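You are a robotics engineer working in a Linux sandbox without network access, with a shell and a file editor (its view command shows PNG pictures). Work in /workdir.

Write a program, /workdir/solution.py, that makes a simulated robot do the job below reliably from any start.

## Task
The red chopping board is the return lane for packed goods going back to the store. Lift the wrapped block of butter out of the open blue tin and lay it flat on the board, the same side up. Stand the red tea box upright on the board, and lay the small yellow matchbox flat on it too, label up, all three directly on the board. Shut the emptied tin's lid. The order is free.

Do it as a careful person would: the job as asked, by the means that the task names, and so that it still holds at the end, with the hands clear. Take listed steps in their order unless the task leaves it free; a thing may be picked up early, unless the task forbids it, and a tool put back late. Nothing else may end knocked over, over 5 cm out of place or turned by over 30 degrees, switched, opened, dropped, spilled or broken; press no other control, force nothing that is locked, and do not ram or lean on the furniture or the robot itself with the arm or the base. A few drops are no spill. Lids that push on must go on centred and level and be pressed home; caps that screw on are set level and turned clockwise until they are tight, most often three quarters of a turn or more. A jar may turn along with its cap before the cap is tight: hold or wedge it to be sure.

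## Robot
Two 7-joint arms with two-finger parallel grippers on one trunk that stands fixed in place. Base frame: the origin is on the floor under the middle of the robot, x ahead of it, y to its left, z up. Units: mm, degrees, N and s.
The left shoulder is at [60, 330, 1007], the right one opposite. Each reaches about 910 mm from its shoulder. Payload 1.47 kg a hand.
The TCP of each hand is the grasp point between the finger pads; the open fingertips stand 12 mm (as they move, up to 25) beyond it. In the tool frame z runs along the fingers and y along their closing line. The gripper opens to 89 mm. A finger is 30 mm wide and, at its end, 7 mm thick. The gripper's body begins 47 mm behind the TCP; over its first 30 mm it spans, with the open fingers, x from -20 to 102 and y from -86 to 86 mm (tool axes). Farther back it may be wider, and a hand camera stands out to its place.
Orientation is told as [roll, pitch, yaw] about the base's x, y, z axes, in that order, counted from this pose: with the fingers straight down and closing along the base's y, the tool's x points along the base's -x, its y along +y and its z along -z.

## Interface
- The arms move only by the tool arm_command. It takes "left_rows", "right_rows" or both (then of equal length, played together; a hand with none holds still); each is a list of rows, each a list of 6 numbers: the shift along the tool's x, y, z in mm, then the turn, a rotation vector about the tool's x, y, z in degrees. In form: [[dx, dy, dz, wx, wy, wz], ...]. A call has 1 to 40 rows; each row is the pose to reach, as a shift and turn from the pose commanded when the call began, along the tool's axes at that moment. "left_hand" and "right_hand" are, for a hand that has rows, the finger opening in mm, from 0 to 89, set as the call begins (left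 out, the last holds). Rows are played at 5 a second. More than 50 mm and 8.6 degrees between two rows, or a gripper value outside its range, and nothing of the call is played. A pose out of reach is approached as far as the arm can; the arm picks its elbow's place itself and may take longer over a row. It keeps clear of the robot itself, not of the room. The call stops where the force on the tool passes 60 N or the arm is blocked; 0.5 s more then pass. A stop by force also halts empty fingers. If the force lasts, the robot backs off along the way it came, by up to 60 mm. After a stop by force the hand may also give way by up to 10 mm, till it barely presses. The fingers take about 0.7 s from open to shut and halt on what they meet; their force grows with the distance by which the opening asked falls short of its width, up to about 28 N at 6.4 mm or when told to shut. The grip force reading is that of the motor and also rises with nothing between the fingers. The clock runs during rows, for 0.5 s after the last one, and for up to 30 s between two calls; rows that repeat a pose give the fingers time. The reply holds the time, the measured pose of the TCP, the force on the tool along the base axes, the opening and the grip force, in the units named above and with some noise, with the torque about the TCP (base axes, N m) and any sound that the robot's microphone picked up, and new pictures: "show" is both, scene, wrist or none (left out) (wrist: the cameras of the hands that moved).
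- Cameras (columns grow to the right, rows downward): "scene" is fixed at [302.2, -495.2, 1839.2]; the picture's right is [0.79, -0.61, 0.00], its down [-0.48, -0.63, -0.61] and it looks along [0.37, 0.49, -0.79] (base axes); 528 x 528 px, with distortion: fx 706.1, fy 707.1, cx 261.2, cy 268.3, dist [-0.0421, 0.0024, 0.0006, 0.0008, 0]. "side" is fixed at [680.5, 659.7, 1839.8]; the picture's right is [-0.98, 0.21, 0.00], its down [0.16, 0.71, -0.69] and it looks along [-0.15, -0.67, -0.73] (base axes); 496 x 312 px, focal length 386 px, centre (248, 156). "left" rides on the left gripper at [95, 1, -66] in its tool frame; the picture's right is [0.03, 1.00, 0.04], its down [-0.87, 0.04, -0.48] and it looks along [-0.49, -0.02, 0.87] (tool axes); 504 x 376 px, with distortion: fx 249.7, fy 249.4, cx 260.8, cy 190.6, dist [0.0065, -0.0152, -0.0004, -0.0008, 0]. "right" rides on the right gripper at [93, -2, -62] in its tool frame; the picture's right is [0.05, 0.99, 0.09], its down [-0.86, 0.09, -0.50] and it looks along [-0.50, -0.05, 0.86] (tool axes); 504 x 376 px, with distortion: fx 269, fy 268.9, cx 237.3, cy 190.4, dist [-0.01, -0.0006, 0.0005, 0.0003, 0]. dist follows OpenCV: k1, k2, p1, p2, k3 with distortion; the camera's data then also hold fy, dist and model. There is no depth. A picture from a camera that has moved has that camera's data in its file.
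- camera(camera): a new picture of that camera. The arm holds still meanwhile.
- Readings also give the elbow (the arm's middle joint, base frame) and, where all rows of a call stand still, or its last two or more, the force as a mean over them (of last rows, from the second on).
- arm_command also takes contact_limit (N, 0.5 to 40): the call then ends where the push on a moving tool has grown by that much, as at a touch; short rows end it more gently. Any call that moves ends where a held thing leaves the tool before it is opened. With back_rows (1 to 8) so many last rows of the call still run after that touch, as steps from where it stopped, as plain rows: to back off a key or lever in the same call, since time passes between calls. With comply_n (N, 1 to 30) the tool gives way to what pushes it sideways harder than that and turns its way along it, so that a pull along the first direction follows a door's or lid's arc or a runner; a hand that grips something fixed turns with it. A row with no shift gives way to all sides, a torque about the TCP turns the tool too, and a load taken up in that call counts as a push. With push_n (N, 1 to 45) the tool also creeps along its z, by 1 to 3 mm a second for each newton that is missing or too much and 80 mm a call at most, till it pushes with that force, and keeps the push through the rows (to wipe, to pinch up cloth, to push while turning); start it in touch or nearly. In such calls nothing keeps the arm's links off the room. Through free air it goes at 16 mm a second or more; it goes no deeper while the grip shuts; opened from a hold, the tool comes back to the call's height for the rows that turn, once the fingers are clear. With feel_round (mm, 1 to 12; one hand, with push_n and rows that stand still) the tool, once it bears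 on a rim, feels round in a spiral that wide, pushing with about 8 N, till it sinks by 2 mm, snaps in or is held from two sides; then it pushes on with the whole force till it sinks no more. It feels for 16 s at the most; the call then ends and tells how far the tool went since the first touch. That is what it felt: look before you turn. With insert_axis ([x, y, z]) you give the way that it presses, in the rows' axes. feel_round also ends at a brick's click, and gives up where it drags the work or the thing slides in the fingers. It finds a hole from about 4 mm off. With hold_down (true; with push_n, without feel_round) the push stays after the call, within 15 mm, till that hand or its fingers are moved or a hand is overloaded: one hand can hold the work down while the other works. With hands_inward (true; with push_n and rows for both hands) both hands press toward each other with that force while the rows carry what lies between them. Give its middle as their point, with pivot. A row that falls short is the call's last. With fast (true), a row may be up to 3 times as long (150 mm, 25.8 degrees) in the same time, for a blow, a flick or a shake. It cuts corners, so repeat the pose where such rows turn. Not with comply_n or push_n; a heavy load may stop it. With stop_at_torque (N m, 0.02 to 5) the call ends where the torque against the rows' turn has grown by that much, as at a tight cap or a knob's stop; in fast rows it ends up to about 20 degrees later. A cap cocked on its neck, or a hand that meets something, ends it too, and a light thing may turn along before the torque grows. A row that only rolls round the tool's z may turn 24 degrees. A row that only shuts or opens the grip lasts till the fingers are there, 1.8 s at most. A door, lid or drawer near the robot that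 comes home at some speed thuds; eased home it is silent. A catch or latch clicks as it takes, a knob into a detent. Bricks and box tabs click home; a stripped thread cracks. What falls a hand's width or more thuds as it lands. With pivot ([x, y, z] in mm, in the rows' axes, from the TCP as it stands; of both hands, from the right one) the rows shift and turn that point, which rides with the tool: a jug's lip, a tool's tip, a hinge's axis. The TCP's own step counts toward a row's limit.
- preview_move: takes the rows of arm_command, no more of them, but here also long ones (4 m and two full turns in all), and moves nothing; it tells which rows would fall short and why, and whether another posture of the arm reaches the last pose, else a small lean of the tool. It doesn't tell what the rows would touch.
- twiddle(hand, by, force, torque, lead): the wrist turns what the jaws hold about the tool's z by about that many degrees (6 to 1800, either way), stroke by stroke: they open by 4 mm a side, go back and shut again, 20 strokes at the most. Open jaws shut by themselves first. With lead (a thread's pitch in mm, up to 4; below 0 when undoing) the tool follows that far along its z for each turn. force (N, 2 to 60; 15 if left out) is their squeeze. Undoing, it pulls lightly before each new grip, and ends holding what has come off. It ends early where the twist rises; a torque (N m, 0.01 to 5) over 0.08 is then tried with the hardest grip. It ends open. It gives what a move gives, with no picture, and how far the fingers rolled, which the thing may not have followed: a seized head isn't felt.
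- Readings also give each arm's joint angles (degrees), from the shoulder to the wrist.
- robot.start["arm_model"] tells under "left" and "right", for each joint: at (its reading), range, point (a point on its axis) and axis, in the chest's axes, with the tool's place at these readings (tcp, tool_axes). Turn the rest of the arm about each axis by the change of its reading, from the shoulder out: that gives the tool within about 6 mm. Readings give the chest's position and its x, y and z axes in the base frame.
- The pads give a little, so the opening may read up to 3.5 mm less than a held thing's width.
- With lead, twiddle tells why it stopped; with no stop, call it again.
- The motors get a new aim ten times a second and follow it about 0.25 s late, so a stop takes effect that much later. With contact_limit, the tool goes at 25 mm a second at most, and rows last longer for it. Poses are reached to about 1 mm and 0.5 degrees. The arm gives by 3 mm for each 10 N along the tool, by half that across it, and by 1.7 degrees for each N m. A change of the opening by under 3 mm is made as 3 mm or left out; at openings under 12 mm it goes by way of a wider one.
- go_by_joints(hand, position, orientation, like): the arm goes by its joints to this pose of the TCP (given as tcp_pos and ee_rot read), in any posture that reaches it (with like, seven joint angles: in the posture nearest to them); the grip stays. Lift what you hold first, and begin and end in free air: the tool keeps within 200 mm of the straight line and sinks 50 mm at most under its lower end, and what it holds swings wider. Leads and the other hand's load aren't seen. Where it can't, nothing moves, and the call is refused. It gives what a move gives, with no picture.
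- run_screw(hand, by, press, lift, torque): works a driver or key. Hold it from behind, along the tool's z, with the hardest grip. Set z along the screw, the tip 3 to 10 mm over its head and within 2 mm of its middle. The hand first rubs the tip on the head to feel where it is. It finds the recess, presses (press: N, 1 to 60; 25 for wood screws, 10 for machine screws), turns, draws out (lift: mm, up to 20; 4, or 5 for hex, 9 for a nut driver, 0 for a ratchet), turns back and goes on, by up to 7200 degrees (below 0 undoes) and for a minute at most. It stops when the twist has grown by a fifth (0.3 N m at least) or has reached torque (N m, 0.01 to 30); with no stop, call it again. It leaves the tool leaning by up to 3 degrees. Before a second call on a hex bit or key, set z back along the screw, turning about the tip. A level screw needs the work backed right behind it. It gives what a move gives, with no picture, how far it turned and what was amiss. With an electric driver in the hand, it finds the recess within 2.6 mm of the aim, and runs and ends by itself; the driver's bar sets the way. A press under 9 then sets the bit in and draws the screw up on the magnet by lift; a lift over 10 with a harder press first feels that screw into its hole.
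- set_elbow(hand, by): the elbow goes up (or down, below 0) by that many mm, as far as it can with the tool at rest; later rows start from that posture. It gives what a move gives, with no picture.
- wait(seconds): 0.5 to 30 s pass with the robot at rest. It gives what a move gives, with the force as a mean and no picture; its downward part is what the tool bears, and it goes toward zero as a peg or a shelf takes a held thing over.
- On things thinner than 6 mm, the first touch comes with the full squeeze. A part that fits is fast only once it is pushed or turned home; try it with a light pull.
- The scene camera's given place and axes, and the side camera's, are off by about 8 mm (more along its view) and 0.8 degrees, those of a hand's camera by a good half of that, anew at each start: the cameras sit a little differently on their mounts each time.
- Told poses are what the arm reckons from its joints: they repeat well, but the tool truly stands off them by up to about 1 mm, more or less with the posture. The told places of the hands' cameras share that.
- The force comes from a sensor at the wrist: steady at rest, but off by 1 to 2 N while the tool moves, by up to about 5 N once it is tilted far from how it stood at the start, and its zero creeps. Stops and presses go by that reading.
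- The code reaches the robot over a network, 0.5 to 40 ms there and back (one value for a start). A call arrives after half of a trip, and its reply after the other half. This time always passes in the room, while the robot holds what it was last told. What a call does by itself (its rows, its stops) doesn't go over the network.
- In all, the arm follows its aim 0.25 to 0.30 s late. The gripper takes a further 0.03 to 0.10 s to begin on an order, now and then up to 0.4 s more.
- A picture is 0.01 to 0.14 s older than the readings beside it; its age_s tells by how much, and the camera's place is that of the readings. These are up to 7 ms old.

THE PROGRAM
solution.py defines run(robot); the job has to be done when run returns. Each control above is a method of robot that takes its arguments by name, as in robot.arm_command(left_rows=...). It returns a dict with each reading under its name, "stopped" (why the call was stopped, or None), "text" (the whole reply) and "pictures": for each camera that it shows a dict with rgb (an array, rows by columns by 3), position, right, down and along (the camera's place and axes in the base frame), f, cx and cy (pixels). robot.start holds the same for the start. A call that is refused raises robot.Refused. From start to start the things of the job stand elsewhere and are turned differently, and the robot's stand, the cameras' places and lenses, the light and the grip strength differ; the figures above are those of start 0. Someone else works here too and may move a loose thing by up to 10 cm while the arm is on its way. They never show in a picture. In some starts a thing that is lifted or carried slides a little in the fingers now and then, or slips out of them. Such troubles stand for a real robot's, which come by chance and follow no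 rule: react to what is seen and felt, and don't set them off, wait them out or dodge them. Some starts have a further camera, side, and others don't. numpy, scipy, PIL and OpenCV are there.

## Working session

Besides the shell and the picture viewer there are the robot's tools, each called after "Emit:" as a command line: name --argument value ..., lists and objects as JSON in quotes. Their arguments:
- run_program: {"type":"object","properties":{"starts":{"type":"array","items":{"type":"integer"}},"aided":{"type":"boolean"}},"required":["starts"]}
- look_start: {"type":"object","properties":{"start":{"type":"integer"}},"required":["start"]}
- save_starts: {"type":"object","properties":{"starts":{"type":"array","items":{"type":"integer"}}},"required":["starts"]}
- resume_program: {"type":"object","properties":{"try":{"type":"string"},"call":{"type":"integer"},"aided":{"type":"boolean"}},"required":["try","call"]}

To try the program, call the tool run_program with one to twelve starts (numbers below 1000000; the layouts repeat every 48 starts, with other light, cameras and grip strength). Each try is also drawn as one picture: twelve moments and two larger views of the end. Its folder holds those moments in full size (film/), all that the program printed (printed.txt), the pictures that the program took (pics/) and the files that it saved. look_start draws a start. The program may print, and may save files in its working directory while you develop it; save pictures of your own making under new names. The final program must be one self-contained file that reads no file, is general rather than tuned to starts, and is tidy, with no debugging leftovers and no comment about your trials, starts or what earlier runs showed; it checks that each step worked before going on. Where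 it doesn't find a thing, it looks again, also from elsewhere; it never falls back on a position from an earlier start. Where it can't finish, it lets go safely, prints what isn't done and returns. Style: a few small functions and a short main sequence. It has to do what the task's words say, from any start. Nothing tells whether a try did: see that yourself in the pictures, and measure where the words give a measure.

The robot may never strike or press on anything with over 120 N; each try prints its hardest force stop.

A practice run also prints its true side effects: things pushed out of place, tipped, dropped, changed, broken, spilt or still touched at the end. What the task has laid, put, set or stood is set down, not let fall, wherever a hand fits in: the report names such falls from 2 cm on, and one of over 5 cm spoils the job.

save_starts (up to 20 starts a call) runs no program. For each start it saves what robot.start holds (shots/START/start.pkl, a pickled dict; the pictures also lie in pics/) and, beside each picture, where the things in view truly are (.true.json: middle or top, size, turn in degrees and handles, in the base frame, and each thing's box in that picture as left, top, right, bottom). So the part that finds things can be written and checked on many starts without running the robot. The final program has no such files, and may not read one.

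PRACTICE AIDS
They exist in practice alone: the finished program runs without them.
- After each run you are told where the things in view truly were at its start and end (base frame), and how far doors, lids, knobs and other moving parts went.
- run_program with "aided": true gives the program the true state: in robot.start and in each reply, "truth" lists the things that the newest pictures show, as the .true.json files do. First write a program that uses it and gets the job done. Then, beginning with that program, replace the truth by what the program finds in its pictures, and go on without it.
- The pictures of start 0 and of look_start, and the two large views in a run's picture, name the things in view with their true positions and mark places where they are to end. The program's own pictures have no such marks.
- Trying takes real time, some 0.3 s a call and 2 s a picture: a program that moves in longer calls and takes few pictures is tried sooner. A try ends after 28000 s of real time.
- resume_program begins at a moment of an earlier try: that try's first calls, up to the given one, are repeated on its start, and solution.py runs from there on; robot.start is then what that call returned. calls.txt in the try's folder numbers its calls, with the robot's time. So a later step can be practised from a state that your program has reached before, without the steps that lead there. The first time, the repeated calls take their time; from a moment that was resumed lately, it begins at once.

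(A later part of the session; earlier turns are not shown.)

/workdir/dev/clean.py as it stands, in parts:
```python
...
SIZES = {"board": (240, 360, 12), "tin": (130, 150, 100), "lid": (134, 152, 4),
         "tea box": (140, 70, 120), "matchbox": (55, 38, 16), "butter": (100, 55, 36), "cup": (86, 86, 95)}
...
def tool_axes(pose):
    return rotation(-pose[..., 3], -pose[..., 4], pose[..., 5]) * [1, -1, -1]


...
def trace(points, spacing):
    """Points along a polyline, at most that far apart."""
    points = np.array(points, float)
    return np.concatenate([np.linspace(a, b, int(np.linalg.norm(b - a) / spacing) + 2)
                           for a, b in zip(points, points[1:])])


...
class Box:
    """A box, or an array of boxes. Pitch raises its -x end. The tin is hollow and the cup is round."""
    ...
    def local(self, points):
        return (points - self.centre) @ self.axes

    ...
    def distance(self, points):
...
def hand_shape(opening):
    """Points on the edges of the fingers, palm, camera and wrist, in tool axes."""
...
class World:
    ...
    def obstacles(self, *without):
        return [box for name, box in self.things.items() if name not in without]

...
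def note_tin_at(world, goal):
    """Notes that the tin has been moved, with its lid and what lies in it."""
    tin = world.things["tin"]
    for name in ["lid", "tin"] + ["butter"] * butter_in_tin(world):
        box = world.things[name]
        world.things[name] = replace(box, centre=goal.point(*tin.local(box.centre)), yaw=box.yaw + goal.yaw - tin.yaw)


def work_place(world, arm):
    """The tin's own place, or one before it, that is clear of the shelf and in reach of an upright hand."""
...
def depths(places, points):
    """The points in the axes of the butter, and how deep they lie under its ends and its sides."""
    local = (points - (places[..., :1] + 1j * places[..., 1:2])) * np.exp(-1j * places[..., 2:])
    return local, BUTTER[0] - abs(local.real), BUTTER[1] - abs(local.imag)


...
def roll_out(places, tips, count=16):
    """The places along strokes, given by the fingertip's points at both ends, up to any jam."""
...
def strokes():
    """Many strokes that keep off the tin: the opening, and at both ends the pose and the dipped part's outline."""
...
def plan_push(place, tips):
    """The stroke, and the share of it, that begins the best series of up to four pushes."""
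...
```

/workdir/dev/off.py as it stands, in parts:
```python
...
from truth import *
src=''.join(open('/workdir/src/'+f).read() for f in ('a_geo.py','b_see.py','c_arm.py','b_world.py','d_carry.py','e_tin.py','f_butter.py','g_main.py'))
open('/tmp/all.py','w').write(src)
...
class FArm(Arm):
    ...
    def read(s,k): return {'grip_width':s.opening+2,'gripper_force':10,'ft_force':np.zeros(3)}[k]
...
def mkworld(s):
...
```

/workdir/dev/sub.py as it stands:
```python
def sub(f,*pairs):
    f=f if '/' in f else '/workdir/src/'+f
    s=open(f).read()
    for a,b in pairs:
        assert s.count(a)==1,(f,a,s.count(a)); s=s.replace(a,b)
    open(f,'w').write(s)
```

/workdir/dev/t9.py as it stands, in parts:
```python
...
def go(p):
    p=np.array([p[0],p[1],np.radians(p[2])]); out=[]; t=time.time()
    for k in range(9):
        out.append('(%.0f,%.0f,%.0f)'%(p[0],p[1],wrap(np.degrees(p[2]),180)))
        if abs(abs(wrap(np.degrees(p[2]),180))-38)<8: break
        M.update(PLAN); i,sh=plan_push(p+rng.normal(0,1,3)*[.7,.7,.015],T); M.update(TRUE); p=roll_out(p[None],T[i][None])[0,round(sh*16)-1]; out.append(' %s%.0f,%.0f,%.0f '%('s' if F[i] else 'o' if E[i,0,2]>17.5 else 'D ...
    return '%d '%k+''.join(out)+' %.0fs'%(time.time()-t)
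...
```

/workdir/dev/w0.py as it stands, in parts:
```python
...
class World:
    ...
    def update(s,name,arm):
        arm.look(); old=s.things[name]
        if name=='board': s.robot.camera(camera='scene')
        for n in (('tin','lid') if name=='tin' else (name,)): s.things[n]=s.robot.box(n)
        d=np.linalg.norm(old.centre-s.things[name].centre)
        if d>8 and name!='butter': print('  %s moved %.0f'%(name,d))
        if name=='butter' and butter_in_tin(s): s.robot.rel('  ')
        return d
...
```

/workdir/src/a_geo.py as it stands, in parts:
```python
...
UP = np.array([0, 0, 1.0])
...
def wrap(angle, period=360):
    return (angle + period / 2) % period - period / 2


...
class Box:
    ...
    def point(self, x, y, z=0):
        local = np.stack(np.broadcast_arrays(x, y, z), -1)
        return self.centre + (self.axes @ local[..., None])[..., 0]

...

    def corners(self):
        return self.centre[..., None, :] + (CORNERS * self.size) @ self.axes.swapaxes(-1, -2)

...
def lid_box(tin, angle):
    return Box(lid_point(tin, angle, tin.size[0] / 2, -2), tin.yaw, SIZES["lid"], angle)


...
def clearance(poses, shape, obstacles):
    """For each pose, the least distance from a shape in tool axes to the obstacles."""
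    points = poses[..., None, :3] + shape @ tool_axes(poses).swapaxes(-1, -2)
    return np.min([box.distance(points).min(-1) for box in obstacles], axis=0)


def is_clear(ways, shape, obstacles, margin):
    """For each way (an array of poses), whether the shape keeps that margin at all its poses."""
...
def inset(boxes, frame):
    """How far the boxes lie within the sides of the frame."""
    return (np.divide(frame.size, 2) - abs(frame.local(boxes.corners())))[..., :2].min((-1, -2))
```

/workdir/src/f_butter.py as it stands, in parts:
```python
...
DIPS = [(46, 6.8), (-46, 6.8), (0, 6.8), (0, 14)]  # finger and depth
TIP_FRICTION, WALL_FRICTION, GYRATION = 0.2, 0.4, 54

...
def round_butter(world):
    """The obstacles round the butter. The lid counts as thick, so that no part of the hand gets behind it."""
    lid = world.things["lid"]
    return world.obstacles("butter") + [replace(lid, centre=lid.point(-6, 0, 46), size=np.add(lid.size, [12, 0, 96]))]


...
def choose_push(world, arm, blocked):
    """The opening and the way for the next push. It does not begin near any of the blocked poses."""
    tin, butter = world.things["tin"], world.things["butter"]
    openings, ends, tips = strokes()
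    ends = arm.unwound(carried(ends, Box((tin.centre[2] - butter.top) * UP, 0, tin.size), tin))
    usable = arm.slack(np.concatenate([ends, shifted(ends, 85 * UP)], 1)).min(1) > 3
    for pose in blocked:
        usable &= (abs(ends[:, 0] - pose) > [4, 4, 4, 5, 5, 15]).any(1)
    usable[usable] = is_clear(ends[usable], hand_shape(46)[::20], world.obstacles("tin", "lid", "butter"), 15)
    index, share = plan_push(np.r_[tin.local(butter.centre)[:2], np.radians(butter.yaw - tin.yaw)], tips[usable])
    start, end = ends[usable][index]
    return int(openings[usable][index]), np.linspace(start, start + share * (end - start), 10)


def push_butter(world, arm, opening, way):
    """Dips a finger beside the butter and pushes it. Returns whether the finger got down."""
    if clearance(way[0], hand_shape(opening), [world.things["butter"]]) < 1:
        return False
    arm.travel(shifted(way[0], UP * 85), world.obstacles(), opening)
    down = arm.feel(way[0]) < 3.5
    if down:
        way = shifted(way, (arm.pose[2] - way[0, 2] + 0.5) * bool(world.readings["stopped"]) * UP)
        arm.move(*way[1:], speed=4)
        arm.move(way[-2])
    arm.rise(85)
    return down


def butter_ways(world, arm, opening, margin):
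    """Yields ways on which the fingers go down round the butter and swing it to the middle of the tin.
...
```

Emit:
resume_program --try "074_start53" --call 83

```text
start 53: the program ran to its end; ended at 304 s after 36 calls; force stops 0; side effects: biscuit tin was pushed out of place; butter was dragged, not carried; picture: runs/084_start53/film.png
truly, at the start (base frame, mm): butter middle [664.0, -237.0, 914.0], turned 175.0 degrees; chopping board middle [730.0, 104.0, 898.0], turned 176.0 degrees; tea box middle [495.0, -176.0, 952.0], turned -80.0 degrees; matchbox middle [528.0, 365.0, 900.0], turned -7.0 degrees; pantry tin lid middle [712.0, -222.0, 1058.0], turned to 78.1 degrees (shut 0.0, open 105.0); pantry tin middle [658.0, -224.0, 942.0], turned -88.0 degrees
truly, at the end (base frame, mm): butter middle [585.0, -242.0, 914.0], turned 142.0 degrees; chopping board middle [730.0, 103.0, 898.0], turned 176.0 degrees; tea box middle [711.0, 227.0, 964.0], turned -3.0 degrees; matchbox middle [688.0, 93.0, 912.0], turned -3.0 degrees; pantry tin lid middle [659.0, -224.0, 1058.0], turned to 101.2 degrees (shut 0.0, open 105.0); pantry tin middle [579.0, -226.0, 942.0], turned -89.0 degrees; thermos flask middle [825.0, -347.0, 1029.0], turned -125.0 degrees; mate cup middle [547.0, 471.0, 939.0], turned -133.0 degrees; matchbox tray middle [688.0, 93.0, 909.0], slid to 0.0 (shut 0.0, open 38.0); coffee cup middle [812.0, 254.0, 1387.0], turned -154.0 degrees; storage jar middle [862.0, -463.0, 956.0], turned -142.0 degrees; highball middle [773.0, -278.0, 1424.0], turned -102.0 degrees
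truly, parts that move: pantry tin lid turns from 0 (shut) to 105 (open) degrees: 78.1 at the start, 78.1 to 101.2 on the way, 101.2 at the end; matchbox tray slides from 0 (shut) to 38 (open) mm: 0 at the start, 0 to 0 on the way, 0 at the end
start butter [  4.3 -12.9] -7 tin [ 575.2 -226.1] 2
   share 1.0 h 178 turn -37 left 0.4 rows 53 f0 0.4 2.3 2.7 dz -0.6  ->  butter [  6.6 -15.2] -11 tin [ 576.  -226.2] 2
   share 0.8 h 163 turn -32 left 0.7 rows 53 f0 0.6 3.4 3.5 dz -0.9  ->  butter [  4.5 -17.7] -20 tin [ 577.1 -225.7] 1
   share 0.8 h 149 turn -21 left 0.2 rows 33 f0 0.4 4.1 dz -1.1  ->  butter [  5.1 -16.6] -39 tin [ 577.5 -225.1] 1
t=304 calls 36
```

Emit:
resume_program --try "074_start50" --call 78

```text
start 50: the program ran to its end; ended at 219 s after 14 calls; force stops 0; side effects: biscuit tin was pushed out of place; butter was dragged, not carried; picture: runs/085_start50/film.png
truly, at the start (base frame, mm): butter middle [641.0, 400.0, 918.0], turned 122.0 degrees; chopping board middle [448.0, 672.0, 902.0], turned -133.0 degrees; tea box middle [456.0, 413.0, 956.0], turned -55.0 degrees; matchbox middle [206.0, 827.0, 904.0], turned -36.0 degrees; pantry tin lid middle [706.0, 441.0, 1064.0], turned to 87.3 degrees (shut 0.0, open 105.0)
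truly, at the end (base frame, mm): 
truly, parts that move: pantry tin lid turns from 0 (shut) to 105 (open) degrees: 87.3 at the start, 87.2 to 101.8 on the way, 101.8 at the end; matchbox tray slides from 0 (shut) to 38 (open) mm: 0 at the start, 0 to 0 on the way, 0 at the end
start butter [-11.1   6.5] 89 tin [586.8 366.8] 31
   share 1.0 h -136 turn -61 left 0.8 rows 83 f0 0.3 2.1 1.4 3.6 dz -1.7  ->  butter [0.8 2.8] 39 tin [587.  366.9] 31
t=219 calls 14
```

Emit:
resume_program --try "063_start82" --call 84

```text
start 82: the program ran to its end; ended at 297 s after 36 calls; force stops 0; side effects: biscuit tin was pushed out of place; butter was dragged, not carried; picture: runs/086_start82/film.png
truly, at the start (base frame, mm): butter middle [669.0, -189.0, 924.0], turned -175.0 degrees; chopping board middle [752.0, 123.0, 908.0], turned -180.0 degrees; tea box middle [495.0, 17.0, 962.0], turned -160.0 degrees; matchbox middle [510.0, 336.0, 910.0], turned 40.0 degrees; pantry tin lid middle [743.0, -168.0, 1069.0], turned to 98.3 degrees (shut 0.0, open 105.0)
truly, at the end (base frame, mm): butter middle [602.0, -181.0, 924.0], turned -155.0 degrees; chopping board middle [753.0, 123.0, 908.0], turned -180.0 degrees; tea box middle [727.0, 247.0, 974.0], turned -180.0 degrees; matchbox middle [714.0, 112.0, 922.0], turned -15.0 degrees; pantry tin lid middle [679.0, -168.0, 1068.0], turned to 102.5 degrees (shut 0.0, open 105.0); pantry tin middle [597.0, -169.0, 952.0], turned -89.0 degrees; thermos flask middle [806.0, -344.0, 1040.0], turned 148.0 degrees; mate cup middle [556.0, 429.0, 950.0], turned 148.0 degrees; lid middle [806.0, -344.0, 1184.0], turned 148.0 degrees; matchbox tray middle [714.0, 112.0, 920.0], slid to 0.0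 (shut 0.0, open 38.0); straw tin middle [967.0, -216.0, 1002.0], turned -173.0 degrees; highball middle [789.0, -263.0, 1435.0], turned -103.0 degrees; glass bowl middle [947.0, -49.0, 953.0], turned -114.0 degrees
truly, parts that move: pantry tin lid turns from 0 (shut) to 105 (open) degrees: 98.3 at the start, 98.3 to 102.5 on the way, 102.5 at the end; matchbox tray slides from 0 (shut) to 38 (open) mm: 0 at the start, 0 to 0 on the way, 0 at the end
start butter [  2.2 -18.8] 4 tin [ 595.  -168.1] -0
   share 1.0 h 135 turn 40 left 0.4 rows 64 f0 -0.4 3.5 0.9 dz -1.0  ->  butter [  7.5 -13.7] 12 tin [ 595.7 -168.2] -0
   share 1.0 h 135 turn 31 left 0.5 rows 43 f0 -0.4 4.4 3.6 dz -1.4  ->  butter [  6.  -11.3] 18 tin [ 596.6 -168.3] 0
   share 1.0 h 135 turn 24 left 0.6 rows 32 f0 -0.1 6.1 dz -1.5  ->  butter [  4.9 -11.2] 24 tin [ 597.  -168.6] 0
t=297 calls 36
```

```bash
cd /workdir && cat > dev/t12.py <<'E'
exec(open('/workdir/dev/off.py').read())
t=time.time(); F,E,T=strokes(); print(len(F),[(F==f).sum() for f in (0,46)],time.time()-t)
for p in [(11.3,14.9,-68),(11,4,67),(4,-13,-7),(11,17,79),(15,12,66),(-2,-10,-9)]:
    p=np.array([p[0],p[1],np.radians(p[2])]); b=Box(np.r_[p[:2],-18],np.degrees(p[2]),SIZES['butter']); print(p)
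    for k in range(3):
        t=time.time(); i,sh=plan_push(p,T); S=hand_shape(int(F[i])); P=E[i,0,:3]+S@tool_axes(E[i,0]).T; d=b.distance(P); j=d.argmin()
        print('  ',F[i],E[i,0],'roll1 %.0f'%E[i,1,3],'gap %.1f'%-np.minimum(*depths(p[None],T[i,0][None])[1:]).max(),'clear %.1f'%d[j],'at',S[j],'z %.1f'%P[j,2],'->',roll_out(p[None],T[i][None])[0,round(sh*16)-1]*[1,1,57.3],'%.1fs'%(time.time()-t))
E
python dev/t12.py
```

```text
8140 [np.int64(7213), np.int64(927)] 0.46141862869262695
[11.3 14.9 -1.2]
   0 [-10.  -51.   17.5   0.    0.  270. ] roll1 0 gap 4.6 clear 1.2 at [-15.5 -13.3  16.3] z 1.2 -> [ 15.9  14.9 -63.4] 0.8s
   0 [-10.  -51.   17.5   0.    0.  270. ] roll1 0 gap 4.6 clear 1.2 at [-15.5 -13.3  16.3] z 1.2 -> [ 15.9  14.9 -63.4] 0.8s
   0 [-10.  -51.   17.5   0.    0.  270. ] roll1 0 gap 4.6 clear 1.2 at [-15.5 -13.3  16.3] z 1.2 -> [ 15.9  14.9 -63.4] 0.9s
[11.   4.   1.2]
   0 [ 28.6 -44.   21.4  28.    0.   90. ] roll1 -7 gap 4.5 clear 0.8 at [  7.8 -13.3  16.3] z 0.8 -> [-9.5 10.6 53. ] 0.3s
   0 [ 28.6 -44.   21.4  28.    0.   90. ] roll1 -7 gap 4.5 clear 0.8 at [  7.8 -13.3  16.3] z 0.8 -> [-9.5 10.6 53. ] 0.3s
   0 [ 28.6 -44.   21.4  28.    0.   90. ] roll1 -7 gap 4.5 clear 0.8 at [  7.8 -13.3  16.3] z 0.8 -> [-9.5 10.6 53. ] 0.3s
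[  4.  -13.   -0.1]
   0 [-35.3 -43.1  21.4 -28.    0.  150. ] roll1 0 gap 4.2 clear 0.8 at [ 7.8 13.3 16.3] z 0.8 -> [  5.6  12.3 -29. ] 0.5s
   0 [-35.3 -43.1  21.4 -28.    0.  150. ] roll1 0 gap 4.2 clear 0.8 at [ 7.8 13.3 16.3] z 0.8 -> [  5.6  12.3 -29. ] 0.5s
   0 [-35.3 -43.1  21.4 -28.    0.  150. ] roll1 0 gap 4.2 clear 0.8 at [ 7.8 13.3 16.3] z 0.8 -> [  5.6  12.3 -29. ] 0.5s
[11.  17.   1.4]
   0 [ 38.6 -33.   21.4  28.    0.   90. ] roll1 7 gap 9.5 clear 2.2 at [ 15.5 -13.3  16.3] z 0.8 -> [-6.1 15.  62.9] 0.7s
   0 [ 38.6 -33.   21.4  28.    0.   90. ] roll1 7 gap 9.5 clear 2.2 at [ 15.5 -13.3  16.3] z 0.8 -> [-6.1 15.  62.9] 0.8s
   0 [ 38.6 -33.   21.4  28.    0.   90. ] roll1 7 gap 9.5 clear 2.2 at [ 15.5 -13.3  16.3] z 0.8 -> [-6.1 15.  62.9] 1.2s
[15.  12.   1.2]
   0 [ 22.3 -47.1  21.4  28.    0.   70. ] roll1 -7 gap 5.4 clear 0.8 at [  3.9 -13.3  16.3] z 0.8 -> [-7.4 17.7 44.8] 0.3s
   0 [ 22.3 -47.1  21.4  28.    0.   70. ] roll1 -7 gap 5.4 clear 0.8 at [  3.9 -13.3  16.3] z 0.8 -> [-7.4 17.7 44.8] 0.4s
   0 [ 22.3 -47.1  21.4  28.    0.   70. ] roll1 -7 gap 5.4 clear 0.8 at [  3.9 -13.3  16.3] z 0.8 -> [-7.4 17.7 44.8] 0.4s
[ -2.  -10.   -0.2]
   0 [-30.3 -43.1  21.4 -28.    0.  150. ] roll1 -14 gap 7.2 clear 0.8 at [15.5 13.3 16.3] z 0.8 -> [ -0.1   8.  -24.6] 0.4s
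   0 [-30.3 -43.1  21.4 -28.    0.  150. ] roll1 -14 gap 7.2 clear 0.8 at [15.5 13.3 16.3] z 0.8 -> [ -0.1   8.  -24.6] 0.5s
   0 [-30.3 -43.1  21.4 -28.    0.  150. ] roll1 -14 gap 7.2 clear 0.8 at [15.5 13.3 16.3] z 0.8 -> [ -0.1   8.  -24.6] 0.4s
```

```bash
cd /workdir && python - <<'E'
import sys; sys.path.insert(0,'dev')
from sub import sub
sub('f_butter.py',('''    if clearance(way[0], hand_shape(opening), [world.things["butter"]]) < 1:
        return False
''',''),
('''    usable[usable] = is_clear(ends[usable], hand_shape(46)[::20], world.obstacles("tin", "lid", "butter"), 15)
''','''    for opening in np.unique(openings):
        shape, some = hand_shape(opening), usable & (openings == opening)
        usable[some] = is_clear(ends[some], shape[::20], world.obstacles("tin", "lid", "butter"), 15)
        usable[some] &= is_clear(ends[some, :1], shape[shape[:, 2] > 10], [butter.grown(4, 4, 0)], 0.5)
'''),
('replace(lid, centre=lid.point(-6, 0, 46), size=np.add(lid.size, [12, 0, 96]))','replace(lid, centre=lid.point(-6, 0, 46)).grown(12, 0, 96)'))
sub('a_geo.py',('''    def corners(self):
''','''    def grown(self, *amounts):
        return replace(self, size=np.add(self.size, amounts))

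    def corners(self):
'''))
E
cat > dev/t13.py <<'E'
# closed-loop pushes with the real choose_push; truth = other friction + noise
exec(open('/workdir/dev/off.py').read())
M=globals(); PLAN={k:M[k] for k in('TIP_FRICTION','GYRATION','WALL_FRICTION')}
if len(sys.argv)>2: exec(open(sys.argv[2]).read())
print(len(strokes()[0]))
W={}
def go(n):
    r=np.random.default_rng(n); box=Box(0*UP,0,SIZES['tin'])
    while 1:
        p=r.uniform([-24,-24,-90],[24,24,90])
        if np.hypot(*p[:2])<24 and inset(Box(np.r_[p[:2],0],p[2],SIZES['butter']),box)>4 and abs(abs(p[2])-38)>10: break
    p[2]=np.radians(p[2]); s=[18,11,31,2,19,5][n%6]
    if s not in W:
        w=W[s]=mkworld(s); w.tin_home=w.things['tin']; w.arm=min(w.arms,key=lambda a:np.linalg.norm(w.tin_home.centre-a.shoulder))
        for k in('tea box','matchbox'): w.things.pop(k)
        note_tin_at(w,work_place(w,w.arm)); w.things['lid']=lid_box(w.things['tin'],102)
    w=W[s]; tin=w.things['tin']; TRUE=dict(TIP_FRICTION=r.uniform(.1,.5),GYRATION=r.uniform(44,60),WALL_FRICTION=r.uniform(.25,.7)); out=[]; blocked=[]
    def put(p): w.things['butter']=Box(tin.point(p[0],p[1],-28),tin.yaw+np.degrees(p[2]),SIZES['butter'])
    for k in range(15):
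        out.append('(%.0f,%.0f,%.0f)'%(p[0],p[1],wrap(np.degrees(p[2]),180))); put(p+r.normal(0,1,3)*[.7,.7,.012])
        if any(next(butter_ways(w,w.arm,o,3),None) is not None for o in(64,)): break
        M.update(PLAN); _pp=plan_push; got=[]
        def spy(place,tips): i,sh=_pp(place,tips); got.append((tips[i],sh)); return i,sh
        M['plan_push']=spy
        try: o,way=choose_push(w,w.arm,blocked)
        except Trouble: return 20,''.join(out)
        finally: M['plan_push']=_pp
        if r.random()<0.1: blocked.append(way[0]); out.append('x'); continue
        M.update(TRUE); T,sh=got[0]; p=roll_out(p[None],T[None]+r.normal(0,.7,2)@[1,1j])[0,round(sh*16)-1]
    return k,''.join(out)
t=time.time()
with mp.Pool(2) as pool: R=pool.map(go,range(int(sys.argv[1])))
print(np.bincount([k for k,o in R]),'mean %.2f'%np.mean([k for k,o in R]),'%.0fs'%(time.time()-t)); print(*[o for k,o in R if k>7],sep='\n')
E
timeout 570 python dev/t13.py 150
```

```text
8140
[ 0 20 34 34 24 14  9  6  5  0  1  0  0  0  1  0  0  0  0  0  2] mean 3.71 284s
(-11,-18,-86)(-3,-16,84)x(-3,-16,84)(-21,-15,78)(-19,-17,77)(-8,-15,66)(7,-16,52)(-9,3,50)(1,-3,39)
(-8,9,85)(3,3,-84)x(3,3,-84)x(3,3,-84)(1,-16,-76)x(1,-16,-76)(15,-2,-71)(12,-3,-68)(14,-6,-67)(-8,-17,-50)(7,5,-42)
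(-9,9,-86)(-1,7,-80)(-14,3,-72)x(-14,3,-72)(-17,15,-66)(3,17,-52)(9,17,-47)x(9,17,-47)(-1,9,-44)
(10,-3,90)(-23,-11,76)x(-23,-11,76)(-12,-14,70)x(-12,-14,70)(-5,-16,70)(6,-16,59)(-9,2,53)(6,-2,43)
(21,1,-78)x(21,1,-78)x(21,1,-78)(21,8,-79)x(21,8,-79)(25,0,-78)(21,-15,-73)(23,-14,-76)(20,-14,-73)(24,-13,-76)(23,-17,-75)x(23,-17,-75)(27,-13,-79)(25,-17,-78)(19,-16,-73)
(1,-17,3)(3,-34,-8)(3,-37,-9)(9,-35,-11)(6,-38,-7)(9,-37,-9)(6,-41,-5)(10,-40,-6)(8,-44,-2)(12,-43,-2)(10,-45,0)
(-5,-17,-86)(-18,-17,80)(-4,-15,67)x(-4,-15,67)x(-4,-15,67)(9,-16,53)(4,-12,49)(-7,-4,50)(0,-8,42)
(8,13,-70)x(8,13,-70)(2,12,-66)(-12,-4,-60)(-0,14,-53)x(-0,14,-53)(-9,6,-50)x(-9,6,-50)(-8,12,-45)
(13,14,-86)x(13,14,-86)(22,16,-77)(26,17,-78)(35,16,90)(33,22,88)
```

```bash
cd /workdir && cat > dev/t14.py <<'E'
exec(open('/workdir/dev/off.py').read())
import glob,re
R={}
for f in sorted(glob.glob('/workdir/runs/*/trace.txt')):
    s=int(f.split('start')[1].split('/')[0]); L=open(f).read().split('\n')
    if not any(l.startswith('touch_board') for l in L): continue
    for i,l in enumerate(L):
        if l.startswith(('open_lid','drag_tin','pull_tin')):
            r=[x for x in L[:i] if ' rel ' in x]
            if r: R[s]=tuple(round(float(v)) for v in re.findall(r'-?[\d.]+',r[-1].split(' rel ')[1]))
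            break
for d in glob.glob('/workdir/shots/*'):
    s=int(d.split('/')[-1])
    if s in R: continue
    try: w=mkworld(s); t,b=w.things['tin'],w.things['butter']; R[s]=(*map(round,t.local(b.centre)[:2]),round(wrap(b.yaw-t.yaw,180)))
    except Exception as e: pass
print(len(R),*['%d:(%d,%d,%d)'%(s,*v) for s,v in sorted(R.items(),key=lambda e:abs(e[1][2]))])
E
python dev/t14.py
```

```text
69 26:(0,0,1) 49:(-2,-16,1) 1:(-3,-16,1) 63:(6,-22,-2) 74:(-1,-1,2) 15:(6,-22,-2) 8:(-8,-5,-4) 56:(-8,-4,-4) 34:(3,-20,4) 60:(2,17,-5) 12:(2,17,-5) 5:(6,-13,-6) 58:(-2,14,-6) 82:(3,-19,6) 53:(5,-14,-6) 10:(-1,14,-7) 81:(-3,13,-10) 78:(0,10,10) 33:(-4,14,-10) 30:(1,10,11) 57:(-4,-5,-16) 9:(-5,-4,-18) 72:(-5,16,20) 24:(-4,17,21) 75:(0,0,25) 27:(0,0,25) 55:(-5,6,26) 64:(-4,-15,-27) 69:(0,-12,-28) 16:(-5,-14,-28) 21:(1,-12,-29) 65:(-4,16,34) 17:(-3,16,34) 61:(-5,-14,-36) 13:(-5,-16,-36) 52:(5,-7,42) 73:(-2,1,-43) 25:(0,-1,-43) 4:(5,-7,43) 68:(-8,6,-50) 20:(-8,7,-50) 70:(-2,13,-52) 32:(-1,-16,-52) 22:(-2,12,-53) 51:(-5,-4,56) 3:(-6,-5,56) 77:(-3,14,-58) 29:(-3,15,-58) 23:(-8,-13,61) 48:(2,-11,62) 71:(-8,-13,62) 0:(0,-10,62) 62:(6,13,-64) 14:(7,14,-65) 35:(-16,6,71) 54:(-15,3,-72) 6:(-16,2,-72) 66:(0,11,-76) 18:(0,10,-77) 28:(7,-14,-78) 76:(7,-14,-78) 19:(12,17,79) 67:(12,17,79) 59:(-17,-7,82) 11:(-16,-8,83) 2:(-12,1,89) 31:(-18,4,89) 79:(-19,4,89) 50:(-13,0,90)
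```

```bash
cd /workdir && wc -l src/*.py && cat dev/aided.sh && cat src/a_geo.py src/b_see.py
```

```text
  214 src/a_geo.py
  177 src/b_see.py
   78 src/b_world.py
  185 src/c_arm.py
  148 src/d_carry.py
  172 src/e_tin.py
  222 src/f_butter.py
   84 src/g_main.py
 1280 total
#!/bin/bash
cd /workdir; cat src/a_geo.py src/b_see.py src/c_arm.py src/b_world.py src/d_carry.py src/e_tin.py src/f_butter.py src/g_main.py > dev/clean.py
cat dev/clean.py dev/aid.py dev/w1.py "$@" > solution.py; python -c "import ast;ast.parse(open('solution.py').read())"
"""Lays the butter, the tea box and the matchbox on the chopping board and shuts the tin.

Things are boxes of known size, found by fitting their outlines to pictures. A pose of a hand is
[x, y, z, roll, pitch, heading]: the heading points to the side that carries the camera, and with a
positive pitch the fingers point that way too. Units are mm, degrees and N.
"""
from contextlib import suppress
from dataclasses import dataclass, replace
from functools import lru_cache, partial
from itertools import islice, product

import cv2
import numpy as np
from scipy.spatial.transform import Rotation

SIZES = {"board": (240, 360, 12), "tin": (130, 150, 100), "lid": (134, 152, 4),
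         "tea box": (140, 70, 120), "matchbox": (55, 38, 16), "butter": (100, 55, 36), "cup": (86, 86, 95)}
GOODS = {"tea box": 120, "matchbox": -5, "butter": -95}  # their places along the board, away from the tin
GRIPS = {  # how far under a thing's width the fingers are told to close, and the force that is then enough
    "tea box": [(3, 3), (4, 2)], "matchbox": [(3, 8), (5, 8)], "butter": [(6, 7.5), (8, 5.5), (9, 4.5), (10, 3.5)]}
WALL, FLOOR = 3, 4  # thickness of the tin's walls and of its bottom
SHELF = 420  # free height under the shelf
OPEN = 89
LIFT = 45  # how high things are carried
UP = np.array([0, 0, 1.0])
CORNERS = np.array(list(product((-0.5, 0.5), repeat=3)))
EDGES = np.array([(i, i + bit) for bit in (4, 2, 1) for i in range(8) if not i & bit])
rng = np.random.default_rng(0)


class Trouble(Exception):
    """A step did not go as planned."""


# ---------------------------------------------------------------- geometry

def wrap(angle, period=360):
    return (angle + period / 2) % period - period / 2


def direction(angle):
    angle = np.radians(angle)
    return np.stack([np.cos(angle), np.sin(angle), 0 * angle], -1)


def bearing(vector):
    return np.degrees(np.arctan2(vector[..., 1], vector[..., 0]))


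def rotation(roll, pitch, yaw):
    angles = np.stack(np.broadcast_arrays(roll, pitch, yaw), -1).astype(float)
    turn = Rotation.from_euler("xyz", angles.reshape(-1, 3), degrees=True)
    return turn.as_matrix().reshape(angles.shape + (3,))


def tool_axes(pose):
    return rotation(-pose[..., 3], -pose[..., 4], pose[..., 5]) * [1, -1, -1]


def make_pose(position, roll, pitch, heading):
    return np.stack(np.broadcast_arrays(*np.moveaxis(position, -1, 0), roll, pitch, heading), -1)


def shifted(pose, shift):
    return pose + np.concatenate([shift, 0 * shift], -1)


def backed(pose, distance):
    """The pose drawn back along the fingers."""
    return shifted(pose, -distance * tool_axes(pose)[..., 2])


def from_above(poses, height):
    """Ways that come straight down to the poses."""
    return np.stack([shifted(poses, UP * height), poses], -2)


def grid(*values):
    return np.array(list(product(*values)), float).T


def trace(points, spacing):
    """Points along a polyline, at most that far apart."""
    points = np.array(points, float)
    return np.concatenate([np.linspace(a, b, int(np.linalg.norm(b - a) / spacing) + 2)
                           for a, b in zip(points, points[1:])])


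@dataclass
class Box:
    """A box, or an array of boxes. Pitch raises its -x end. The tin is hollow and the cup is round."""
    centre: np.ndarray
    yaw: float
    size: tuple
    pitch: float = 0
    name: str = ""

    @property
    def axes(self):
        return rotation(0, self.pitch, self.yaw)

    @property
    def top(self):
        return self.centre[..., 2] + self.size[2] / 2

    def point(self, x, y, z=0):
        local = np.stack(np.broadcast_arrays(x, y, z), -1)
        return self.centre + (self.axes @ local[..., None])[..., 0]

    def local(self, points):
        return (points - self.centre) @ self.axes

    def pick(self, index):
        return replace(self, centre=self.centre[index], yaw=self.yaw[index])

    def grown(self, *amounts):
        return replace(self, size=np.add(self.size, amounts))

    def corners(self):
        return self.centre[..., None, :] + (CORNERS * self.size) @ self.axes.swapaxes(-1, -2)

    def offset(self, other):
        """The greatest distance between corresponding corners."""
        return np.linalg.norm(self.corners() - other.corners(), axis=-1).max()

    def edge_points(self, count=7):
        ends = self.corners()[..., EDGES, :]
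        points = np.linspace(ends[..., 0, :], ends[..., 1, :], count, axis=-2)
        return points.reshape(points.shape[:-3] + (-1, 3))

    def distance(self, points):
        x, y, z = np.moveaxis(np.abs(self.local(points)) - np.divide(self.size, 2), -1, 0)
        side = np.maximum(x, y)
        if self.name == "cup":
            side = np.hypot(x + self.size[0] / 2, y + self.size[1] / 2) - self.size[0] / 2
        if self.name == "tin":
            side = np.maximum(side, 0.7 * (x + y) + 4)  # the corners are rounded
            side = np.abs(side + WALL / 2) - WALL / 2
        return np.maximum(side, z)


def lid_point(tin, angle, radius, above):
    """A point at that radius from the hinge and that far above the outside of the lid."""
    hinge = Box(tin.point(tin.size[0] / 2, 0, tin.size[2] / 2 + 2), tin.yaw, (0, 0, 0), angle)
    return hinge.point(-radius, 0, above + 2)


def lid_box(tin, angle):
    return Box(lid_point(tin, angle, tin.size[0] / 2, -2), tin.yaw, SIZES["lid"], angle)


def linkage(opening):
    """Angle of the finger links, and how far the fingertips stand beyond the TCP."""
    swing = np.arcsin((opening / 2 - 9) / 55)
    return swing, 55 * np.cos(swing) - 30


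@lru_cache(None)
def hand_shape(opening):
    """Points on the edges of the fingers, palm, camera and wrist, in tool axes."""
    swing, tip = linkage(opening)
    y = opening / 2
    knuckle = (7, 35 + 54 * np.sin(swing + 0.41), 54 * np.cos(swing + 0.41) - 91)
    both_sides = [
        trace([(15, 13, -76), (15.5, y, tip - 45), (15.5, y, tip), (0, y, tip), (0, y + 7, tip),
               (15.5, y + 7, tip), (15.5, y + 7, tip - 8), (15.5, y + 13.3, tip - 8), (0, y + 13.3, tip - 8)], 5),
        trace([(15.5, y + 13.3, tip - 8), (15.5, y + 13.3, tip - 40), (13, y + 33, tip - 58), knuckle, (7, 45, -97)], 5),
        trace([(20, 0, -47), (20, 50, -47), (0, 50, -47)], 6),
        trace([(20, 50, -47), (28, 50, -100)], 6),
        trace([(45, 0, -150), (45, 0, -290), (32, 32, -290), (32, 32, -150), (0, 45, -150),
               (0, 45, -290)], 50)]
    one_side = [trace([(35, 14, -100), (66, 16, -72), (90, 16, -59), (108, 16, -85), (35, 14, -125)], 9),
                trace([(-33, 15, -78), (-57, 15, -78), (-57, 15, -115)], 15)]
    half = np.concatenate(both_sides + [part * [-1, 1, 1] for part in both_sides] + one_side)
    return np.unique(np.concatenate([half, half * [1, -1, 1]]), axis=0)


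def clearance(poses, shape, obstacles):
    """For each pose, the least distance from a shape in tool axes to the obstacles."""
    points = poses[..., None, :3] + shape @ tool_axes(poses).swapaxes(-1, -2)
    return np.min([box.distance(points).min(-1) for box in obstacles], axis=0)


def is_clear(ways, shape, obstacles, margin):
    """For each way (an array of poses), whether the shape keeps that margin at all its poses."""
    clear = np.ones(len(ways), bool)
    for points in (shape[::11], shape):
        left = np.flatnonzero(clear)
        for first in range(0, len(left), 50):
            batch = left[first:first + 50]
            clear[batch] = clearance(ways[batch], points, obstacles).min(1) > margin
    return clear


def tips_at(point, roll, pitch, heading, opening):
    """The pose that puts the point midway between the fingertips there."""
    return backed(make_pose(point, roll, pitch, heading), linkage(opening)[1])


def carried(poses, box, goals):
    """The poses that stand to the goals as the given ones stand to the box."""
    position = goals.point(*np.moveaxis(box.local(poses[..., :3]), -1, 0))
    return make_pose(position, poses[..., 3], poses[..., 4], poses[..., 5] + goals.yaw - box.yaw)


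def room(boxes, obstacles):
    points = boxes.edge_points()
    return np.min([box.distance(points).min(-1) for box in obstacles], axis=0)


def inset(boxes, frame):
    """How far the boxes lie within the sides of the frame."""
    return (np.divide(frame.size, 2) - abs(frame.local(boxes.corners())))[..., :2].min((-1, -2))



# ---------------------------------------------------------------- seeing
# A colour is (lightness, red against green, green against blue), all three as logarithms.

COLOURS = {"board": ((3.9, 0.45, -0.3), (6, 1.3, 0.3)), "tea box": ((4.3, 0.45, -0.25), (6, 1.4, 0.6)),
           "tin": ((0, -0.8, -0.6), (6, -0.05, -0.05)), "matchbox": ((4.1, -0.15, 0.45), (6, 0.4, 1.6)),
           "butter": ((4.1, -0.2, 0.12), (6, 0.5, 0.65)), "finger": ((0, -0.2, -0.15), (4.9, 0.2, 0.2))}
OUTLINES = {"tea box": (132, 65, 120), "butter": (98, 54, 36), "matchbox": (55, 38, 1)}  # what shows of them
SURE = {"board": 0.45, "tin": 0.5, "tea box": 0.55, "matchbox": 0.75, "butter": 0.65}  # least scores
BLURS = (10, 5, 2.5, 1)


class View:
    """A picture without its distortion. Given the arm, it corrects the camera's place and hides the fingers."""

    def __init__(self, picture, arm=None):
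        self.focus, self.position, self.exact = picture["f"], np.array(picture["position"], float), bool(arm)
        lens = np.array([[self.focus, 0, picture["cx"]], [0, picture.get("fy", self.focus), picture["cy"]], UP])
        self.matrix = lens @ [picture["right"], picture["down"], picture["along"]]
        rgb = cv2.undistort(np.float32(picture["rgb"]) + 8, lens, np.array(picture.get("dist", [0.0] * 5)))
        hidden = np.uint8(rgb.min(-1) < 7)
        if arm:
            pose, shape = arm.pose, hand_shape(arm.opening)
            self.position += tool_axes(pose) @ arm.camera_shift
            for side in (1, -1):
                finger = shape[(side * shape[:, 1] > 0) & (shape[:, 2] > -70) & (abs(shape[:, 0]) < 16)]
                pixels = self.project(pose[:3] + finger @ tool_axes(pose).T)
                cv2.fillConvexPoly(hidden, cv2.convexHull(np.int32(np.c_[pixels.real, pixels.imag])), 1)
        self.layers = {}
        for blur in BLURS:
            red, green, blue = cv2.split(np.log(cv2.GaussianBlur(rgb, (0, 0), blur).clip(8)))
            self.layers[blur] = cv2.merge([np.maximum(red, blue), red - green, green - blue])
            self.layers[blur][cv2.dilate(hidden, np.ones((7, 7))) > 0] = np.nan

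    def project(self, points):
        """Pixels as complex numbers."""
        u, v, depth = np.moveaxis((points - self.position) @ self.matrix.T, -1, 0)
        return (u + 1j * v) / np.maximum(depth, 1)

    def colour(self, pixels, blur):
        pixels = pixels.astype(np.complex64)
        return cv2.remap(self.layers[blur], pixels.real, pixels.imag, cv2.INTER_LINEAR, borderValue=[np.nan] * 3)

    def spots(self, name, height):
        """The points at that height that show the thing's colour."""
        v, u = np.nonzero(likeness(self.layers[2.5], name) > 0.7)
        rays = np.c_[u, v, np.ones(len(u))] @ np.linalg.inv(self.matrix).T
        return self.position + rays * (height - self.position[2]) / np.minimum(rays[:, 2:], -1e-6)

    def support(self, boxes, name, blur, edges=True, unseen=0.7):
        """From 0 to 1, how well the outlines of the boxes follow borders with the thing's colour inside."""
        eye = ((self.position - boxes.centre)[:, None] @ boxes.axes) * CORNERS[EDGES].sum(1)
        outline = edges & ((eye > np.divide(boxes.size, 2)).sum(-1) == 1)
        pixels = self.project(boxes.edge_points(5 + int(14 / blur))).reshape(*outline.shape, -1)[outline]
        owner, pieces = np.nonzero(outline)[0], np.diff(pixels) + 1e-6
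        middles, normals = pixels[:, 1:] - pieces / 2, 1j * pieces / abs(pieces)
        normals *= (blur + 1) * np.sign(((middles - self.project(boxes.centre)[owner, None]) / normals).real)
        inside = self.colour(middles - normals, blur)
        change = (inside - self.colour(middles + normals, blur)) / [0.3, 0.2, 0.2]
        if name not in ("tin", "finger"):
            change[..., 0] = change[..., 0].clip(0)  # the other things are lighter than what they lie on
        contrast = (change ** 2).sum(-1)
        weight = np.minimum(abs(pieces), 30) * np.where(np.isnan(contrast), unseen, 1)
        alike = np.nan_to_num(likeness(inside, name) / 0.75, nan=1)
        if name == "butter":  # its pale wrapper may glare white
            alike[(inside[..., 0] > 5.5) & (abs(inside[..., 1:]).sum(-1) < 0.1)] = 1
        total, border, colour = (np.bincount(owner, np.nansum(weight * value, 1), len(eye))
                                 for value in (1, contrast / (contrast + 1), alike))
        return border / (total + 1e-6) * np.minimum(colour / (total + 1e-6), 1) ** 2


def likeness(colours, name):
    low, high = np.float32(COLOURS[name])
    light, red, green = np.moveaxis(np.maximum(low - colours, colours - high), -1, 0)
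    return np.clip(1 - np.maximum(light / 0.5, np.maximum(red, green) / 0.2), 0, 1)


def climb(score, seeds, step, blurs):
    """Improves the seeds by ever smaller random steps in ever sharper pictures. Returns the best and its score."""
    for blur in blurs:
        for shrink in (1, 0.7, 0.5, 0.3):
            noise = rng.normal(size=(len(seeds), 500 // len(seeds), len(step)))
            noise[:, 0] = 0
            trials = seeds[:, None] + noise * step * blur * shrink
            scores = score(trials.reshape(-1, len(step)), blur).reshape(len(seeds), -1)
            seeds = trials[np.arange(len(seeds)), scores.argmax(1)]
        seeds = seeds[np.argsort(-scores.max(1))[:int(2 * blur)]]
    return seeds[0], scores.max()


def camera_shift(shots):
    """How far a hand camera sits from its told place, from views of the open fingers and the hand's poses."""
    def score(shifts, blur):
        return sum(view.support(Box(pose[:3] + ([0, y, -8] - shifts) @ tool_axes(pose).T, pose[5], (30, 7, 40), -pose[4]),
                                "finger", blur) for view, pose in shots for y in (-48, 48))

    return climb(score, rng.normal(0, 4, (30, 3)), np.full(3, 0.5), BLURS[1:])[0]


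def resting(world, name, places):
    """Boxes at the places (x, y, yaw), on the counter or on what lies there."""
    centre = np.insert(places[..., :2], 2, world.counter + SIZES[name][2] / 2, -1)
    if name in GOODS:
        for under, height in ((world.things["board"], SIZES["board"][2]), (world.things["tin"], FLOOR)):
            centre[..., 2] += height * (2 * abs(under.local(centre)) < under.size)[..., :2].all(-1)
    return Box(centre, places[..., 2], SIZES[name], name=name)


def match(world, view, name, places, blur):
    """Scores for places (x, y, yaw, angle of the lid) of a thing, a little higher where it was seen last."""
    boxes = resting(world, name, places)
    if name == "tin":
        angle = places[:, 3].clip(0, world.lid_limit)
        lid = view.support(lid_box(boxes, angle), name, blur, CORNERS[EDGES[:, 0], 0] < 0, 0.01)
        boxes.centre[angle < 5, 2] += 5
        score = 0.6 * view.support(boxes, name, blur) + np.where(angle < 45, 0.25, 0.4) * lid
    else:
        size = OUTLINES.get(name, boxes.size)
        score = view.support(Box(boxes.point(0, 0, (boxes.size[2] - size[2]) / 2), boxes.yaw, size), name, blur)
    if name in world.things:
        known = world.things[name]
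        change = np.c_[(boxes.centre - known.centre)[:, :2], wrap(boxes.yaw - known.yaw, 180)] / [25, 25, 15]
        score += 0.3 / (1 + (change ** 2).sum(1))
    return score


def likely_spots(world, view, name):
    """Points with the thing's colour that lie in the work area and do not belong to a larger thing."""
    spots = view.spots(name, world.counter + SIZES[name][2])
    spots = spots[(spots[:, 0] > 0) & (np.hypot(spots[:, 0], abs(spots[:, 1]) - 330) < 950)]
    if "board" in world.things:
        spots = spots[(abs(world.things["board"].local(spots) + [130, 0, 0]) < [300, 550, 200]).all(1)]
    if name in ("matchbox", "butter"):
        for other in world.things.keys() & {"tin", "tea box", "cup"}:
            spots = spots[world.things[other].distance(np.linspace(spots, view.position, 50)[:20]).min(0) > 5]
    if name == "butter" and not world.butter_lifted:
        spots = spots[abs(world.things["tin"].local(spots)).max(1) < 80]
    return spots


def fit(world, view, name):
    """The place where the thing fits best into a view, and its score."""
    spots, size, score = likely_spots(world, view, name), SIZES[name], partial(match, world, view, name)
    if len(spots) == 0:
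        return np.zeros(4), 0
    pixel = np.median(np.linalg.norm(spots - view.position, axis=1)) / view.focus
    blurs = [blur for blur in BLURS if blur <= max(size[1] / pixel / 10, 2.5)]
    seeds = np.c_[rng.choice(spots, 5000)[:, :2], rng.uniform((-90, -30), (90, 105), (5000, 2))]
    seeds[:, 2] += bearing(seeds)
    if name in world.things:
        seeds[:300, :3] = rng.normal([*world.things[name].centre[:2], world.things[name].yaw], [6, 6, 3], (300, 3))
    seeds = seeds[np.argsort(-score(seeds, blurs[0]))[:800]]
    distinct = np.unique(np.round(seeds / [size[1] / 3, size[1] / 3, 30, 90]), axis=0, return_index=True)[1]
    return climb(score, seeds[np.sort(distinct)[:30]], pixel * np.array([0.8, 0.8, 100 / max(size), 1.5]), blurs)


def consensus(world, views, name):
    """The place on which the views agree most, taken from an exact view if there is one, and its score."""
    places, scores = map(np.array, zip(*(fit(world, view, name) for view in views)))
    votes = (scores - 0.3).clip(0) * [1 if view.exact else 0.4 for view in views]
    best = np.argmax(votes + (np.linalg.norm(places[:, None, :2] - places[:, :2], axis=2) < 55) @ votes)
    return places[best], scores[best]


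def find_cup(world, views):
    """The cup that stands among the things, found by its bright rim, or None."""
    points = world.things["board"].point(*np.mgrid[-400:100:2, -550:550:2], SIZES["cup"][2] - 6)
    ring, votes = cv2.circle(np.zeros((41, 41), np.float32), (20, 20), 17, 1), 0
    for view in views:
        colour = view.colour(view.project(points), 1)
        pale = np.nan_to_num(colour[..., 0] - abs(colour[..., 1:]).sum(-1), nan=6)
        ridges = cv2.morphologyEx(pale, cv2.MORPH_TOPHAT, np.ones((9, 9))).clip(0, 0.8)
        rings = (cv2.filter2D(ridges, -1, ring / ring.sum()) - cv2.blur(ridges, (17, 17)) - 0.2).clip(0)
        votes += rings if view.exact else 0.5 * cv2.dilate(rings, np.ones((25, 25)))
    rim = points.reshape(-1, 3)[votes.argmax()]
    return resting(world, "cup", np.r_[rim[:2], 0]) if votes.max() > 0.15 else None
```

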